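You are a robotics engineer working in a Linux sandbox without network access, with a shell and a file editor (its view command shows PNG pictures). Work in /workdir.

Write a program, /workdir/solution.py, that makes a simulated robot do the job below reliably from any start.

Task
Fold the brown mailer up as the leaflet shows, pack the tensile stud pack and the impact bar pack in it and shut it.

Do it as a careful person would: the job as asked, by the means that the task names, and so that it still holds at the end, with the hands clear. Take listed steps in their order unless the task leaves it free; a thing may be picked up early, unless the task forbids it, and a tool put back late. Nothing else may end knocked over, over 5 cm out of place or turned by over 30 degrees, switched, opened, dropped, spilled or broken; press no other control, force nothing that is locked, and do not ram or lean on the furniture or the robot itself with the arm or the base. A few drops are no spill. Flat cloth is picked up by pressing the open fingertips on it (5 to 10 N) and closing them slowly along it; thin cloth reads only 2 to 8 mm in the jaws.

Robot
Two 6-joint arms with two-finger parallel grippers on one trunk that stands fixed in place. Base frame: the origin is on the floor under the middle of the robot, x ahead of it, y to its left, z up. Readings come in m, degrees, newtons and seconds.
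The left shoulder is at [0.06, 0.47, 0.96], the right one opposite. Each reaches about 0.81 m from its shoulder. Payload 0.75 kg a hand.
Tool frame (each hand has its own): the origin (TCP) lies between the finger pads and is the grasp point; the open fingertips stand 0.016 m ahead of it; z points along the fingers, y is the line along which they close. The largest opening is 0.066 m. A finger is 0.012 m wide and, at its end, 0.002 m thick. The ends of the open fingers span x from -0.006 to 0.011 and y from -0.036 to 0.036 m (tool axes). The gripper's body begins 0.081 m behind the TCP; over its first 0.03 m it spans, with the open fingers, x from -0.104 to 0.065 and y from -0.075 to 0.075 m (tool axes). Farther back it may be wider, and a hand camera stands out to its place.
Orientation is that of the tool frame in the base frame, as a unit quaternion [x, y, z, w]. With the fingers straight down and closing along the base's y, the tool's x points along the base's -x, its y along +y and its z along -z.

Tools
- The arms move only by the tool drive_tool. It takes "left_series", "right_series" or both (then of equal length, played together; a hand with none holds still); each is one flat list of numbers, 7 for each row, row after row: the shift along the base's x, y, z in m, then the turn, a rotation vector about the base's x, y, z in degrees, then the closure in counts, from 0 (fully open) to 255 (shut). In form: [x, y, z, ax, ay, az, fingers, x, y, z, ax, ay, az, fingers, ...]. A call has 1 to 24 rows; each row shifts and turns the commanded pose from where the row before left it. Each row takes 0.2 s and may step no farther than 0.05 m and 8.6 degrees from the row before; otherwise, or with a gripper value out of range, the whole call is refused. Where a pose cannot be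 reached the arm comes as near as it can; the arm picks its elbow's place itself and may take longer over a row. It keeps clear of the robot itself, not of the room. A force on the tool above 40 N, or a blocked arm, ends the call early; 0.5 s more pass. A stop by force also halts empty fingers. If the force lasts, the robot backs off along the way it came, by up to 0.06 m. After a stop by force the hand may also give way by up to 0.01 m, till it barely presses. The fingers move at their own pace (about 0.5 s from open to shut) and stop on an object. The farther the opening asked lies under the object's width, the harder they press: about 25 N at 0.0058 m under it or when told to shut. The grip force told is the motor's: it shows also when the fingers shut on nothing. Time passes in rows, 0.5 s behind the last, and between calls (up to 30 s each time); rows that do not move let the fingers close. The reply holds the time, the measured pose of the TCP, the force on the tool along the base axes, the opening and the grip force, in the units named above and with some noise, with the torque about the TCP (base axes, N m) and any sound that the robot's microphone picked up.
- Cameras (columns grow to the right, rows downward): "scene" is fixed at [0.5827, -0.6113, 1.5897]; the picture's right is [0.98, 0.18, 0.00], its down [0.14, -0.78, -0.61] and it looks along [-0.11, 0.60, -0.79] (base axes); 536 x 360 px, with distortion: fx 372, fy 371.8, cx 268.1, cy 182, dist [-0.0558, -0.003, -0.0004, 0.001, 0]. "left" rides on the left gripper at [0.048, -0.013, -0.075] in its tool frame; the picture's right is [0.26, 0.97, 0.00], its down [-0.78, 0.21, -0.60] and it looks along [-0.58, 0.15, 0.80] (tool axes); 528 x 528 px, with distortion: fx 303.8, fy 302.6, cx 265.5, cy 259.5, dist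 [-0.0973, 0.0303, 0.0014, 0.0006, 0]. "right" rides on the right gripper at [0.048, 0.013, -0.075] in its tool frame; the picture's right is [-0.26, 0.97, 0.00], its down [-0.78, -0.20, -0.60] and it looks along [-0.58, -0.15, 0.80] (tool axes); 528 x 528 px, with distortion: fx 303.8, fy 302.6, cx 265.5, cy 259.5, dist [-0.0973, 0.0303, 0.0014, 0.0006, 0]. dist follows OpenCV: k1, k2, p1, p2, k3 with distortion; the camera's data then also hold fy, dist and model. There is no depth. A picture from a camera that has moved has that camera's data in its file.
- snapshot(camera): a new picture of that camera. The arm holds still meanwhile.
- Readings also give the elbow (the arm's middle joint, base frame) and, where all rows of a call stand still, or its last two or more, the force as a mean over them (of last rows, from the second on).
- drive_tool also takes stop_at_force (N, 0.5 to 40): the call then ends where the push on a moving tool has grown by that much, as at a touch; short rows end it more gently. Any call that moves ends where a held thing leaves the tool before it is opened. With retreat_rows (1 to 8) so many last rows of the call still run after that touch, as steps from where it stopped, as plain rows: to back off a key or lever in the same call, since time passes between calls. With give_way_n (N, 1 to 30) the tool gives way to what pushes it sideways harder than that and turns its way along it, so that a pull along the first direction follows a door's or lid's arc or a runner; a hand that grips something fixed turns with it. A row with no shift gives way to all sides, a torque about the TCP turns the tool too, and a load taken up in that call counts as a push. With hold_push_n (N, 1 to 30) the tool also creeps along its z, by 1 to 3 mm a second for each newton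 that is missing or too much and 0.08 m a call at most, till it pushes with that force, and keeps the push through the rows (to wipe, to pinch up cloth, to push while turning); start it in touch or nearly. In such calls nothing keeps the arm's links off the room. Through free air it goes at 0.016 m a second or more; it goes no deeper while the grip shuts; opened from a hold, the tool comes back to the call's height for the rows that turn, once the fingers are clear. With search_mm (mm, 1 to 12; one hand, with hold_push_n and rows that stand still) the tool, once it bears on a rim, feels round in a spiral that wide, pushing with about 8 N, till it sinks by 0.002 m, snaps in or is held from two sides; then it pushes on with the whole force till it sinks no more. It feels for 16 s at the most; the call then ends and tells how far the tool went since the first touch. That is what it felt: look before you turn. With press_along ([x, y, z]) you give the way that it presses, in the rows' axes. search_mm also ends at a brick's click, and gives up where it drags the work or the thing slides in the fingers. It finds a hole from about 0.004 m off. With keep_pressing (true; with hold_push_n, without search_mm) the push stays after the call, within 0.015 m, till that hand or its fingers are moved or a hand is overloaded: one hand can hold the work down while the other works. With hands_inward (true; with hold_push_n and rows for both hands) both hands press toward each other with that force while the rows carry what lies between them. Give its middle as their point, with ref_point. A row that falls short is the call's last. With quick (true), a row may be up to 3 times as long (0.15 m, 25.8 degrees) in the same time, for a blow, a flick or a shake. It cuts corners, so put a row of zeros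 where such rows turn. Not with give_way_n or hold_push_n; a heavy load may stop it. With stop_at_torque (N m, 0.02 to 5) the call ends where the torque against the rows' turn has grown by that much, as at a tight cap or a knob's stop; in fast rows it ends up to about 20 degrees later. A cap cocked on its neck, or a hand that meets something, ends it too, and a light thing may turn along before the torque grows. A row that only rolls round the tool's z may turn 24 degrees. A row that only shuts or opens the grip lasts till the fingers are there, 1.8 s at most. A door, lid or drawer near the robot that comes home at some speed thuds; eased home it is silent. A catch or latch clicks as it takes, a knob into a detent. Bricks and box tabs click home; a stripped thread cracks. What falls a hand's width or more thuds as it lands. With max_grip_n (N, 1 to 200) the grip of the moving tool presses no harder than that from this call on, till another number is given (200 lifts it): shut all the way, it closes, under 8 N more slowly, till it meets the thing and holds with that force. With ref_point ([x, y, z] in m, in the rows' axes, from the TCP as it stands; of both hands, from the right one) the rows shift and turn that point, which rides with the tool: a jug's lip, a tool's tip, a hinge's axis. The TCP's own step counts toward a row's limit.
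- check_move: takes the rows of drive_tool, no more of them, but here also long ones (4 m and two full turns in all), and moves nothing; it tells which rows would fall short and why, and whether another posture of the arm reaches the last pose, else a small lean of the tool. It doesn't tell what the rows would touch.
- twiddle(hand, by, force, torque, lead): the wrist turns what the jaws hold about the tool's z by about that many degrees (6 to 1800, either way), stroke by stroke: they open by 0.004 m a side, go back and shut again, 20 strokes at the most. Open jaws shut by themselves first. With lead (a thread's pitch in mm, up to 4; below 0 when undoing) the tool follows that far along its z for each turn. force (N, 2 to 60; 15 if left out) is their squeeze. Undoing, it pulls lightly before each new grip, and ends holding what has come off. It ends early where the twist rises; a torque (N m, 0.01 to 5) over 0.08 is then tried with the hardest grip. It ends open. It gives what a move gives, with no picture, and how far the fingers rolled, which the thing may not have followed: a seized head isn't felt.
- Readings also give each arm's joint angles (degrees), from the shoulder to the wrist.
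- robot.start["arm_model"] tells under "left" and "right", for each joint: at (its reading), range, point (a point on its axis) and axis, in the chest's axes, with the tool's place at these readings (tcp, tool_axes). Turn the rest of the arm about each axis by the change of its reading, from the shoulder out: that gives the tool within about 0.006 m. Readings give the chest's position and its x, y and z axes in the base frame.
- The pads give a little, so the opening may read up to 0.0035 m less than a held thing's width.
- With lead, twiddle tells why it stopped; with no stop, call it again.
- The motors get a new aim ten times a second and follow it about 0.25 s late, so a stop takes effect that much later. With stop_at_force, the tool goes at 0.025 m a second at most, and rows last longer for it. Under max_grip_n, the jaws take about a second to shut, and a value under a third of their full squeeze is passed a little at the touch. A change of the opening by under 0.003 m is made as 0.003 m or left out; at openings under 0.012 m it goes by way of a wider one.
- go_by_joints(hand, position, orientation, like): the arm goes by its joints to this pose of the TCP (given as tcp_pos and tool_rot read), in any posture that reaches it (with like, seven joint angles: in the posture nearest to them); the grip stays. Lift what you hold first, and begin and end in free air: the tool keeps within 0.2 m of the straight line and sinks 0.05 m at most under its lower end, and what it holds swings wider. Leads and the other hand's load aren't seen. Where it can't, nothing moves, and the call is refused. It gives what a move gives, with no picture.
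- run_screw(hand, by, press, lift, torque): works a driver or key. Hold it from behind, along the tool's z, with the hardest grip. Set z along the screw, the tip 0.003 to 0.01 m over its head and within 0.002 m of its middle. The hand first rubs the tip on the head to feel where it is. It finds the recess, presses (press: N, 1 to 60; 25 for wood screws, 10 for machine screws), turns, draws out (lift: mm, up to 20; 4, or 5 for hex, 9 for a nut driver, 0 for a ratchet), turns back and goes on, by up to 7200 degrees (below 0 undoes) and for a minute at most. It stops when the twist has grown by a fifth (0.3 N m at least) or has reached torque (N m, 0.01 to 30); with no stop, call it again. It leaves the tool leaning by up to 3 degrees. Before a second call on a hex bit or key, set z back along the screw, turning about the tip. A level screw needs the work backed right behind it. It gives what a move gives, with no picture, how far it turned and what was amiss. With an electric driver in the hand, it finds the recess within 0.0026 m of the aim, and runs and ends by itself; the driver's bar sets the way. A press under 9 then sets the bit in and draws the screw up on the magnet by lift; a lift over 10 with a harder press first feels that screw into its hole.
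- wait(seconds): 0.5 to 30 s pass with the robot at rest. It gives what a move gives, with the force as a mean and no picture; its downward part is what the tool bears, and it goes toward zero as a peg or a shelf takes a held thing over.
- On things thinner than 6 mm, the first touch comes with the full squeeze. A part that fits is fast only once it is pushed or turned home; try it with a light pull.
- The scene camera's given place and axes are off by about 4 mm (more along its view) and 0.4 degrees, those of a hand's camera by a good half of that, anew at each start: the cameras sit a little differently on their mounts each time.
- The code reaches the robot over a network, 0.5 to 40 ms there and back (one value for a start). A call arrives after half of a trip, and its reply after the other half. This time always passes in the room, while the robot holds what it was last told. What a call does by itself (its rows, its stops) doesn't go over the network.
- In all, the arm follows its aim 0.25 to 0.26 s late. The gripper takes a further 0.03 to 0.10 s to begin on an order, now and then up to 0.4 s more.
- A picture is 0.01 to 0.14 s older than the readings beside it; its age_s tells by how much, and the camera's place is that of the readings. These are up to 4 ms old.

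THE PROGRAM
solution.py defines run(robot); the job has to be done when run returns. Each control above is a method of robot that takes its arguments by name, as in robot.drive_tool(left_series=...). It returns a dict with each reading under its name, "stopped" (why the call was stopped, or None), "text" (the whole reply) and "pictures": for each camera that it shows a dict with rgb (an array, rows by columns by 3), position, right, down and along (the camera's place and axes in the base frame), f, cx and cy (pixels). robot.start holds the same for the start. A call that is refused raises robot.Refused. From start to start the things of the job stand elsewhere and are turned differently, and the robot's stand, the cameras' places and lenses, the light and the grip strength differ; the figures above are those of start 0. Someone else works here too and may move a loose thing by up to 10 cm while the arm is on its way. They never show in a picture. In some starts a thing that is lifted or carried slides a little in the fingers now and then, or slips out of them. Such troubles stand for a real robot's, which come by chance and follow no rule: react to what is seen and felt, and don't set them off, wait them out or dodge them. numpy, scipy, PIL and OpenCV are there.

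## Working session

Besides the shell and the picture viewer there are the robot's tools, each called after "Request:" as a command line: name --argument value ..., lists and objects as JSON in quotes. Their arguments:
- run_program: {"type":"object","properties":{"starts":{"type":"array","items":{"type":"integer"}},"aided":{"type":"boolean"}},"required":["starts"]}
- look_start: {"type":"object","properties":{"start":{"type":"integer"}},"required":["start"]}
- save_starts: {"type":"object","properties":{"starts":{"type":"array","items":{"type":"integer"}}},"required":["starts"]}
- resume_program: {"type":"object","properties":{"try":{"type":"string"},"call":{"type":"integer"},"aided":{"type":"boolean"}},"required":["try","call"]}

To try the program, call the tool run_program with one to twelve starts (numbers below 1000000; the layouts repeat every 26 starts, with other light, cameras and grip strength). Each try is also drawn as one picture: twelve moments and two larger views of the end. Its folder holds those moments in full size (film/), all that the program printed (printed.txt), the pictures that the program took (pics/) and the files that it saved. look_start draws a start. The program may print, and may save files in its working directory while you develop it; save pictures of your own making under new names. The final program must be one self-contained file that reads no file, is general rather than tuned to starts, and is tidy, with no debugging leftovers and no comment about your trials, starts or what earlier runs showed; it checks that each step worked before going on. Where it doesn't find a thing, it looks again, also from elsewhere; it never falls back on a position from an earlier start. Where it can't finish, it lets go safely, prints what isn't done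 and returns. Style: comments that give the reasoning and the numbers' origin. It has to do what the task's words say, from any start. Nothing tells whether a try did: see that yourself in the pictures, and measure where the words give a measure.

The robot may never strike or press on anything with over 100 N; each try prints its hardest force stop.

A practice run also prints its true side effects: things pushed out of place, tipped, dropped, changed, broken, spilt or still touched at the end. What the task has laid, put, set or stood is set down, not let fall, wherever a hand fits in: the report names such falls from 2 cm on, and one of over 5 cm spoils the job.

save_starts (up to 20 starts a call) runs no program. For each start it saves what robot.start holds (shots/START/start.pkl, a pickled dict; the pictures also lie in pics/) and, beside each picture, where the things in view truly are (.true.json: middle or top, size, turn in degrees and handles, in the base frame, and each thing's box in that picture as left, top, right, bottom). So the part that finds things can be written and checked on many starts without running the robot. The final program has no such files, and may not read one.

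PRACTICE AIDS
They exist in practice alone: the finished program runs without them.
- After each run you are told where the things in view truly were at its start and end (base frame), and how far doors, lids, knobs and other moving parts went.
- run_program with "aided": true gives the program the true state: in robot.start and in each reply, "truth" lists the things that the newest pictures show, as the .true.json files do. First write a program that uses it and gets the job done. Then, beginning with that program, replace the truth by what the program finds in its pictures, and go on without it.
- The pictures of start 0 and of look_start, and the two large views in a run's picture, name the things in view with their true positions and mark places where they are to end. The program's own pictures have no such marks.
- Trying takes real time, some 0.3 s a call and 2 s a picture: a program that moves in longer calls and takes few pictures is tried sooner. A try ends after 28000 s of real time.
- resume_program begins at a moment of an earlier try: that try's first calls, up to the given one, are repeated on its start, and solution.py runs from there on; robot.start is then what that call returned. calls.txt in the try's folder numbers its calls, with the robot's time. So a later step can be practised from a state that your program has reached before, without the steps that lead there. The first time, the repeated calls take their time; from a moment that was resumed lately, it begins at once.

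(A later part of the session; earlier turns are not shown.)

```bash
cd /workdir; sed -n 88,128p src/b_robot.py; cat src/c_planner.py
```

```text
        wrist = T[:, :3, :3] @ apply(inverse(tool), points[4]) + T[:, :3, 3]
        d = wrist - shoulder
        azimuth = np.degrees(np.arctan2(d @ axes[1], d @ ahead))
        level = np.hypot(d @ axes[1], d @ ahead)
        span, dip = np.hypot(level, d[:, 2]), np.arctan2(-d[:, 2], level)
        upper_dip = dip - np.arccos(np.clip((span ** 2 + a * a - b * b) / (2 * span * a), -1, 1))
        fore_dip = dip + np.arccos(np.clip((span ** 2 + b * b - a * a) / (2 * span * b), -1, 1))
        upper_turn = np.degrees(upper_dip - np.arctan2(-upper[2], upper @ ahead))
        fore_turn = np.degrees(fore_dip - np.arctan2(-fore[2], fore @ ahead))
        waist = spin(EZ, azimuth)
        E = np.column_stack([axes[3], axes[4], np.cross(axes[3], axes[4])])
        M = E.T @ np.swapaxes(waist @ spin(axes[1], fore_turn), 1, 2) @ T[:, :3, :3] @ tool[:3, :3].T @ E
        roll_pitch_roll = np.degrees([np.arctan2(M[:, 1, 0], -M[:, 2, 0]), np.arccos(np.clip(M[:, 0, 0], -1, 1)),
                                      np.arctan2(M[:, 0, 1], M[:, 0, 2])])
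        q = np.column_stack([azimuth * axes[0][2], upper_turn, fore_turn - upper_turn, *roll_pitch_roll])
        elbow = shoulder + a * (np.cos(upper_dip)[:, None] * (waist @ ahead) - np.sin(upper_dip)[:, None] * EZ)
        return q, wrist, elbow, a + b - span

    def posture(self, T):
        return self.postures(T[None])[0][0]


class Arm:
    """One arm. The joints are commanded ahead of their goal by what sag, friction and a wanted push will take."""

    def __init__(self, hand, start):
        self.hand = hand
        self.nominal = self.chain = Chain(start['arm_model'][hand], np.array(start['chest position']) * 1000)
        self.offset = np.zeros(6)  # true joint angles less their readings; `chain` and `offset` get calibrated
        self.read(start)
        self.camera = Camera(start['pictures'][hand])
        self.camera_mount = inverse(self.reported) @ self.camera.pose
        self.sent = self.command = self.reported  # the robot's commanded pose now, and after the rows being built
        self.q_goal, self.closure = self.q, 0
        self.point, self.push = TIP, ZERO  # the point of the tool at work, and the force that it is to exert
        self.pinching = False
        self.adrift = False  # whether `sent` has become uncertain
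        # A Kalman filter for each joint follows its bias (degrees) and its friction (a factor on the model's).
        self.servo = np.c_[np.zeros(6), np.ones(6)]
        self.servo_cov = np.tile(np.diag([.2, .25]) ** 2, (6, 1, 1))
        self.friction = FRICTION
# ----------------------------------------------------------------------------------------------------------------------
# Planning. A move prescribes where a fingertip goes; the planner chooses how the hand leans and rolls on the way.
# ----------------------------------------------------------------------------------------------------------------------

# The hand in the tool frame, from the robot's description and its pictures: as balls (x, y, z, radius) for coarse
# tests, where a finger's y counts from its pad, and as boxes (centre, half size) for tests against the card.
FINGER_BALLS = vec((4.5, 1.5, 12, 4), (4.5, 4, -2, 9), (2, 9, -22, 15), (-12, 13, -46, 15), (12, 13, -46, 15),
                   (0, 13, -66, 20))
BODY_BALLS = vec(*[(0, y, -88, 24) for y in (-56, -20, 20, 56)], (48, 0, -77, 22), (-45, 0, -108, 30),
                 (-78, 0, -108, 30), (0, 0, -120, 34), (0, 0, -160, 36), (0, 0, -200, 36))
FOREARM_BALLS = vec(.17, .34, .5, .67, .84, 1)  # shares of the way from the wrist to the elbow
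RADII = np.r_[FINGER_BALLS[:, 3], FINGER_BALLS[:, 3], BODY_BALLS[:, 3], [32] * 6]
BODY_BOXES = np.float32([(0, 0, -87.5, 25, 75, 12.5), (45, 0, -77, 20, 28, 15), (-64.5, 0, -110, 39.5, 28, 29.5),
                         (0, 0, -165, 32, 36, 65)])
# Shut fingers form a pyramid: the corners of its blunt tip (from TIP), and the directions of its four edges.
TIP_CORNERS = vec(*[(x, y, 16) for x in (0, 9.5) for y in (-2, 2)]) - TIP
FINGER_EDGES = vec(*[(u, v, -1) for u in (-.42, .27) for v in (-.39, .39)])
TRUNK_PLATE = Solid(shift((30, 0, 800)), vec(150, 600, 30))  # carries both arms; the blank may reach under it
PLATE_EDGE = 180

# Each margin (mm or degrees) costs nothing from this size on, 10 where it is used up, and another 100 beyond.
COMFORT = dict(mount=30, elbow=10, reach=30, limit=13, wrist=20, plate=25, bench=15, things=25, arms=35, body=25,
               finger=9, flank=12)
BLOCKED = 100


def penalty(margins):
    """Fingers may brush card by 5 mm, as it gives way."""
    return sum(10 * np.maximum(1 - margin / COMFORT[name], 0) ** 2 + BLOCKED * (margin < -5 * (name == 'finger'))
               for name, margin in margins.items())


def downward_turns(most_lean, step, roll_step):
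    """Tool orientations spread evenly over a cone about straight down."""
    turns = []
    for lean in range(0, most_lean + 1, step):
        count = max(1, round(360 * sin(lean) / step))
        turns += [rot(heading(azimuth + 90) * lean) @ spin(EZ, np.arange(0, 360, roll_step)) @ DOWN
                  for azimuth in np.arange(count) * 360 / count]
    return np.concatenate(turns)


def lean_of(R):
    return np.degrees(np.arccos(np.clip(-R[..., 2, 2], -1, 1)))


ANY_TURN = downward_turns(72, 9, 15)


def turns_within(lean):
    return ANY_TURN[lean_of(ANY_TURN) < lean]


def arm_balls(arm, T, opening):
    """The centres of an arm's balls for each tool pose, with the joint angles and the reach to spare."""
    q, wrist, elbow, spare = arm.chain.postures(T)
    finger = FINGER_BALLS[:, :3] + EY * opening / 2
    hand = np.vstack([finger, finger * (1, -1, 1), BODY_BALLS[:, :3]]) @ np.swapaxes(T[:, :3, :3], 1, 2)
    forearm = wrist[:, None] + (elbow - wrist)[:, None] * FOREARM_BALLS[:, None]
    return np.concatenate([hand + T[:, None, :3, 3], forearm], 1), q, spare


def swept_balls(arm, states):
    """The room that an arm takes in these states (tool pose, opening), thinned to one ball in 14 mm."""
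    balls = np.vstack([np.c_[arm_balls(arm, T[None], opening)[0][0], RADII] for T, opening in states])
    return balls[np.unique(np.round(balls / (14, 14, 14, 6)), axis=0, return_index=True)[1]]


def hand_gaps(T, opening, points):
    """For each tool pose, how far the fingers and the gripper's body stay from card through these points."""
    if len(points):
        points = points[norm(points - T[:, :3, 3].mean(0), axis=1) < 290]
    if not len(points):
        return np.full((2, len(T)), 99.)
    R, points = np.float32(T[:, :3, :3]), np.float32(points - T[0, :3, 3])  # single precision, for speed
    origins = np.float32(np.einsum('ni,nij->jn', T[:, :3, 3] - T[0, :3, 3], T[:, :3, :3]))
    x, y, z = (R[:, :, k] @ points.T - origins[k][:, None] for k in range(3))
    y = abs(y)
    thick, back = y - np.float32(opening / 2), 16 - z
    finger = np.maximum(-thick, -back)
    for face in ((thick - 2 - .39 * back) / 1.073, (x - 10 - .27 * back) / 1.036, (-x - .5 - .42 * back) / 1.085,
                 np.maximum(thick, abs(x)) - 27, back - 97):
        np.maximum(finger, face, out=finger)
    body = np.min([np.maximum(np.maximum(abs(x - box[0]) - box[3], y - box[4]), abs(z - box[2]) - box[5]).min(1)
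                   for box in BODY_BOXES], 0)
    return np.array([finger.min(1), body]) - SKIN


def margins(cell, hand, T, opening, card=(), touched=(), avoid=None, things=None, push=ZERO, rank=None):
    """How much room the arm has at each tool pose. Returns the margins, the joint angles and the poses' indices.

    `card` and `touched` are points to keep clear of and points that the fingertips work on. `avoid` holds balls of the
    other arm and `things` holds solids; both default to what is there now. With `rank`, a cost for each pose, only the
    more promising poses get the dearer tests.
    """
    arm, other = cell.arms[hand], cell.arms[OTHER[hand]]
    centres, q, spare = arm_balls(arm, T, opening)
    low, high = arm.chain.limits.T + arm.offset
    fingers = 2 * len(FINGER_BALLS)

    def gap_to(solid, offset=ZERO):
        return (box_gap(centres + offset, *solid) - RADII).min(1)

    def keep_best(count):
        nonlocal found, kept, centres
        if rank is not None and len(kept) > count:
            best = np.argsort(penalty(found) + rank[kept])[:count]
            found, kept, centres = {name: value[best] for name, value in found.items()}, kept[best], centres[best]

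    # The robot tests its commanded pose against its own body, and that pose leads the hand by a mm for each newton.
    plate = np.minimum(gap_to(TRUNK_PLATE), gap_to(TRUNK_PLATE, push)) if push.any() else gap_to(TRUNK_PLATE)
    found = dict(mount=(norm(centres[:, :-3, :2] - SHOULDER[hand][:2], axis=2) - RADII[:-3]).min(1) - 80,
                 elbow=160 - q[:, 2], wrist=q[:, 4] - 10, reach=spare - 12, plate=plate - 3 - cell.wariness,
                 limit=np.minimum(q - low, high - q).min(1) - 1,
                 bench=(centres[:, fingers:, 2] - RADII[fingers:]).min(1) - cell.box[2, 3])
    things = cell.tall_things() + cell.low_things() if things is None else things
    if things:
        found['things'] = np.min([gap_to(thing) for thing in things], 0)
    kept = np.arange(len(T))
    keep_best(1500)
    avoid = swept_balls(other, [(other.goal, other.goal_opening)]) if avoid is None else avoid
    if len(avoid):
        A, B = centres.reshape(-1, 3), avoid[:, :3]
        apart = np.sqrt(np.maximum((A * A).sum(1)[:, None] + (B * B).sum(1) - 2 * A @ B.T, 0)) - avoid[:, 3]
        found['arms'] = (apart.min(1).reshape(len(centres), -1) - RADII).min(1) - cell.wariness / 2
    keep_best(900)
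    finger, body = hand_gaps(T[kept], opening, card)
    flank, body_on_touched = hand_gaps(T[kept], opening, touched)
    found.update(finger=finger, body=np.minimum(body, body_on_touched) - 2, flank=flank + 12)
    return found, q[kept], kept


class Waypoint:
    """A place for a point of the tool, with all the orientations that may be chosen there.

    point    in the box frame; in that of `box` if the mailer will lie there, or in the base frame if `world` is set
    turns    the orientations, and `cost` what each is worth avoiding
    tip      the tool's point that goes there; with `normal`, the fingertip's corner that is foremost along it
    back     how far the hand stays back along its fingers
    angles   creases that will have changed by then; `touch` names the panels worked on, `ignore` those held
    """

    def __init__(self, point, turns=ANY_TURN, opening=0., tip=TIP, normal=None, cost=0., angles=None, touch=(),
                 ignore=(), back=0., force=ZERO, things=None, box=None, world=False):
        self.R = R = np.asarray(turns)
        self.opening, self.force, self.cost = opening, force, cost + np.zeros(len(R))
        self.angles, self.touch, self.ignore = angles or {}, touch, ignore
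        self.things, self.box, self.world = things, box, world
        self.tip = np.broadcast_to(np.asarray(tip, float), (len(R), 3))
        self.point = point - back * R[:, :, 2]
        if normal is not None:
            self.point = self.point - np.outer((normal @ R @ TIP_CORNERS.T).max(1), normal)
        self.T = poses(R, self.point - np.einsum('nij,nj->ni', R, self.tip))

    def mailer_pose(self, cell):
        return cell.box if self.box is None else self.box

    def origin(self, cell):
        return IDENTITY if self.world else self.mailer_pose(cell)

    def surroundings(self, cell, extra):
        """The arguments that `margins` needs for this waypoint, apart from those about the card; and those."""
        box, angles = self.mailer_pose(cell), cell.angles_with(self.angles)
        others = [name for name in CREASES if name not in self.touch and name not in self.ignore]
        push = cell.box[:3, :3] @ self.force * (norm(self.force) > 11)
        return (dict(opening=self.opening, things=self.things, push=push),
                dict(card=np.vstack([card_points(box, angles, others), *extra]),
                     touched=card_points(box, angles, self.touch)))


class Station:
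    """A waypoint with its orientation chosen."""

    def __init__(self, cell, waypoint, index):
        self.cell, self.waypoint, self.index = cell, waypoint, index
        self.R, self.point, self.tip = waypoint.R[index], waypoint.point[index], waypoint.tip[index]
        self.opening, self.force, self.angles = waypoint.opening, waypoint.force, waypoint.angles

    @property
    def pose(self):
        return self.waypoint.origin(self.cell) @ self.waypoint.T[self.index]


class Route(list):
    """The stations of a move, and the cost of the margins used up along it."""

    def __init__(self, cell, waypoints, choices, cost):
        super().__init__(Station(cell, waypoint, index) for waypoint, index in zip(waypoints, choices))
        self.cost = cost


def plan_turning(cell, hand, waypoints, avoid=None, extra=(), most_turn=30.):
    """The chain of orientations that keeps best clear and turns least, found by dynamic programming."""
    layers = []
    total = last_q = last_R = None
    for waypoint in waypoints:
        near, card = waypoint.surroundings(cell, extra)
        T = waypoint.origin(cell) @ waypoint.T
        found, q, kept = margins(cell, hand, T, avoid=avoid, rank=waypoint.cost, **near, **card)
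        cost, R, before = penalty(found) + waypoint.cost[kept], waypoint.R[kept].reshape(-1, 9), None
        if layers:
            turn = np.degrees(np.arccos(np.clip((R @ last_R.T - 1) / 2, -1, 1)))
            roll = np.max([abs(q[:, j, None] - last_q[:, j]) for j in (3, 5)], 0)  # the wrist mustn't flip
            ways = total + (turn / 12) ** 2 + (roll / 40) ** 2 + 200 * (turn > most_turn) + 200 * (roll > 60)
            before, cost = ways.argmin(1), cost + ways.min(1)
        total, last_q, last_R = cost, q, R
        layers.append((kept, before))
    choices, i = [], total.argmin()
    for kept, before in layers[::-1]:
        choices.insert(0, kept[i])
        i = None if before is None else before[i]
    return Route(cell, waypoints, choices, total.min())


def plan_rigid(cell, hand, waypoints, avoid=None, extra=()):
    """The one choice, the same index at every waypoint, that keeps best clear: for grasps and straight moves."""
    scenes = [(waypoint.origin(cell) @ waypoint.T, *waypoint.surroundings(cell, extra)) for waypoint in waypoints]
    own_cost = sum(waypoint.cost for waypoint in waypoints)
    # The cheap tests alone give a lower bound, so that the dear ones can stop early.
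    bound = own_cost + sum(penalty(margins(cell, hand, T, avoid=(), **near)[0]) for T, near, _ in scenes)
    best, choice = np.inf, None
    for batch in np.array_split(np.argsort(bound), len(bound) // 400 + 1):
        if choice is not None and bound[batch[0]] >= min(best, 150):
            break
        found, q, _ = zip(*[margins(cell, hand, T[batch], avoid=avoid, **near, **card) for T, near, card in scenes])
        cost = own_cost[batch] + sum(map(penalty, found)) + 200 * (abs(np.diff(q, axis=0)).max(2) > 60).sum(0)
        if cost.min() < best:
            best, choice = cost.min(), batch[cost.argmin()]
    return Route(cell, waypoints, [choice] * len(waypoints), best)


# Ways round for a move through free air: their cost, how far they rise, and how far they draw in to the shoulder.
DETOURS = ((0, 0, 0), (1, 60, 0), (2, 60, 80), (2.5, 130, 40), (3, 130, 140), (4, 200, 120), (4.5, 60, 200),
           (5, 260, 200))


def joint_path(cell, hand, target, opening, speed):
    """The joint angles of the plainest way to the target that keeps clear of everything."""
    arm = cell.arms[hand]
    chain, card = arm.chain, card_points(cell.box, cell.angles)
    first, last = arm.q_goal + arm.offset, chain.solve(target, chain.posture(target))[0]
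    options = []
    for cost, rise, draw in DETOURS:
        aloft = [chain.posture(shift(EZ * rise + draw * unit((SHOULDER[hand] - T[:3, 3]) * LEVEL)) @ T)
                 for T in (arm.goal, target) if rise]
        path = [first]
        for q in (*aloft, last):
            # Joints near the shoulder count more, as they swing more of the arm.
            seconds = 1.3 * (abs(q - path[-1]) * (1.9, 1.9, 1.5, 1.2, 1.2, 1)).max() / speed
            path += list(np.linspace(path[-1], q, int(seconds / ROW_TIME) + 2)[1:])
        found = margins(cell, hand, np.array([chain.pose(q) for q in path[1:]]), opening, card)[0]
        found['body'] = np.minimum(found['body'], found.pop('finger'))
        options.append((penalty(found).max() + cost, path))
        if min(option[0] for option in options) <= cost + .5:
            break
    return min(options, key=lambda option: option[0])[1]


class Hand:
    """The moves of one hand. Points and forces are in the box frame."""

    def __init__(self, cell, name):
        self.cell, self.name, self.arm = cell, name, cell.arms[name]

    @property
    def other(self):
        return Hand(self.cell, OTHER[self.name])

    @property
    def point(self):
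        return apply(inverse(self.cell.box) @ self.arm.pose, self.arm.point)

    @property
    def aim(self):
        return apply(inverse(self.cell.box) @ self.arm.goal, self.arm.point)

    @property
    def R(self):
        return self.cell.box[:3, :3].T @ self.arm.goal[:3, :3]

    @property
    def force(self):
        return self.cell.box[:3, :3].T @ self.arm.force

    def pose_at(self, point, R=None):
        R = self.R if R is None else R
        return self.cell.box @ pose(R, point - R @ self.arm.point)

    def room_for(self, stations):
        return swept_balls(self.arm, [(station.pose, station.opening) for station in stations])

    def plan(self, waypoints, rigid=False, **options):
        route = (plan_rigid if rigid else plan_turning)(self.cell, self.name, waypoints, **options)
        need(route.cost < BLOCKED + 10 * len(route), f'there is no room for the {self.name} hand')
        return route

    def move(self, *goals, **options):
        self.cell.move({self.name: [goal if isinstance(goal, Goal) else Goal(goal) for goal in goals]}, **options)

    def to(self, point, force=None, opening=None, speed=40, **options):
        self.move(Goal(self.pose_at(point), force, opening), speed=speed, **options)

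    def follow(self, stations, speed=50, loaded=True, **options):
        self.arm.point = stations[-1].tip
        self.move(*[Goal(s.pose, s.force * loaded, s.opening) for s in stations], speed=speed, **options)

    def trace(self, stations, most, speed, load=ZERO):
        """Follows stations one by one, and learns from the joints' deflection what load their forces leave out."""
        for station in stations:
            force = station.force + load
            force = force * min(1, most / (norm(force) + 1e-9))
            self.arm.point = station.tip
            self.move(Goal(station.pose, force, station.opening), speed=speed, turn=25)
            load = force - station.force + .8 * (self.force - force)
        return load

    def travel(self, target, opening=None, speed=55.):
        """Goes to a pose through free air, by the joints, at `speed` degrees a second."""
        arm = self.arm
        if arm.adrift:
            self.cell.anchor(self.name)
        opening = arm.goal_opening if opening is None else opening
        path = joint_path(self.cell, self.name, target, max(opening, arm.goal_opening), speed)
        arm.closure = closure_for(opening)
        rows = []
        # The last stretch slows down, so that the joints come to rest against their friction without overshooting.
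        for q in path[1:-1] + [path[-2] + (path[-1] - path[-2]) * share for share in (.55, .85, 1)]:
            step = difference(arm.chain.pose(arm.q_goal), arm.chain.pose(q - arm.offset))
            count = int(max(norm(step[:3]) / 40, norm(step[3:]) / 7)) + 1
            rows += [arm.row_to_joints(row) for row in np.linspace(arm.q_goal, q - arm.offset, count + 1)[1:]]
        self.cell.drive({self.name: rows})
        arm.learn()

    def park(self):
        self.travel(PARK[self.name])

    def settle(self):
        arm = self.arm
        for _ in range(3):
            if arm.miss < 1.2:
                return
            self.cell.drive({self.name: [arm.row_to_joints(arm.q_goal)]})
            arm.stroke = arm.stroke + .3 * (arm.stroke > 0)  # any joint that was corrected counts as having moved
            arm.learn()

    def arrive(self, stations):
        self.arm.point = stations[0].tip
        self.travel(stations[0].pose, stations[0].opening)
        if len(stations) > 1:
            self.follow(stations[1:], 80, free=True)
            self.settle()

    def leave(self, way=None):
        """Takes the push off and withdraws, along the fingers unless another way is given."""
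        if self.cell.holder and self.cell.holder[0] == self.name:
            self.cell.holder = None
        way = -70 * self.R[:, 2] if way is None else vec(*way)
        self.move(Goal(self.pose_at(self.aim), ZERO), self.pose_at(self.aim + unit(way) * 15),
                  self.pose_at(self.aim + way), speed=80, free=True)

    def grip(self, opening, rows=3, **options):
        self.arm.closure = closure_for(opening)
        self.cell.drive({self.name: [self.arm.same_row()] * rows}, **options)

    def pinch(self, force=14):
        self.arm.pinching = True
        self.grip(0, 6, max_grip_n=force)
        for _ in range(3):  # the gripper is sometimes late
            if self.arm.squeeze < force * .4:
                self.grip(0)

    def release(self, opening=14):
        self.grip(opening, max_grip_n=200)
        self.arm.pinching = False
```

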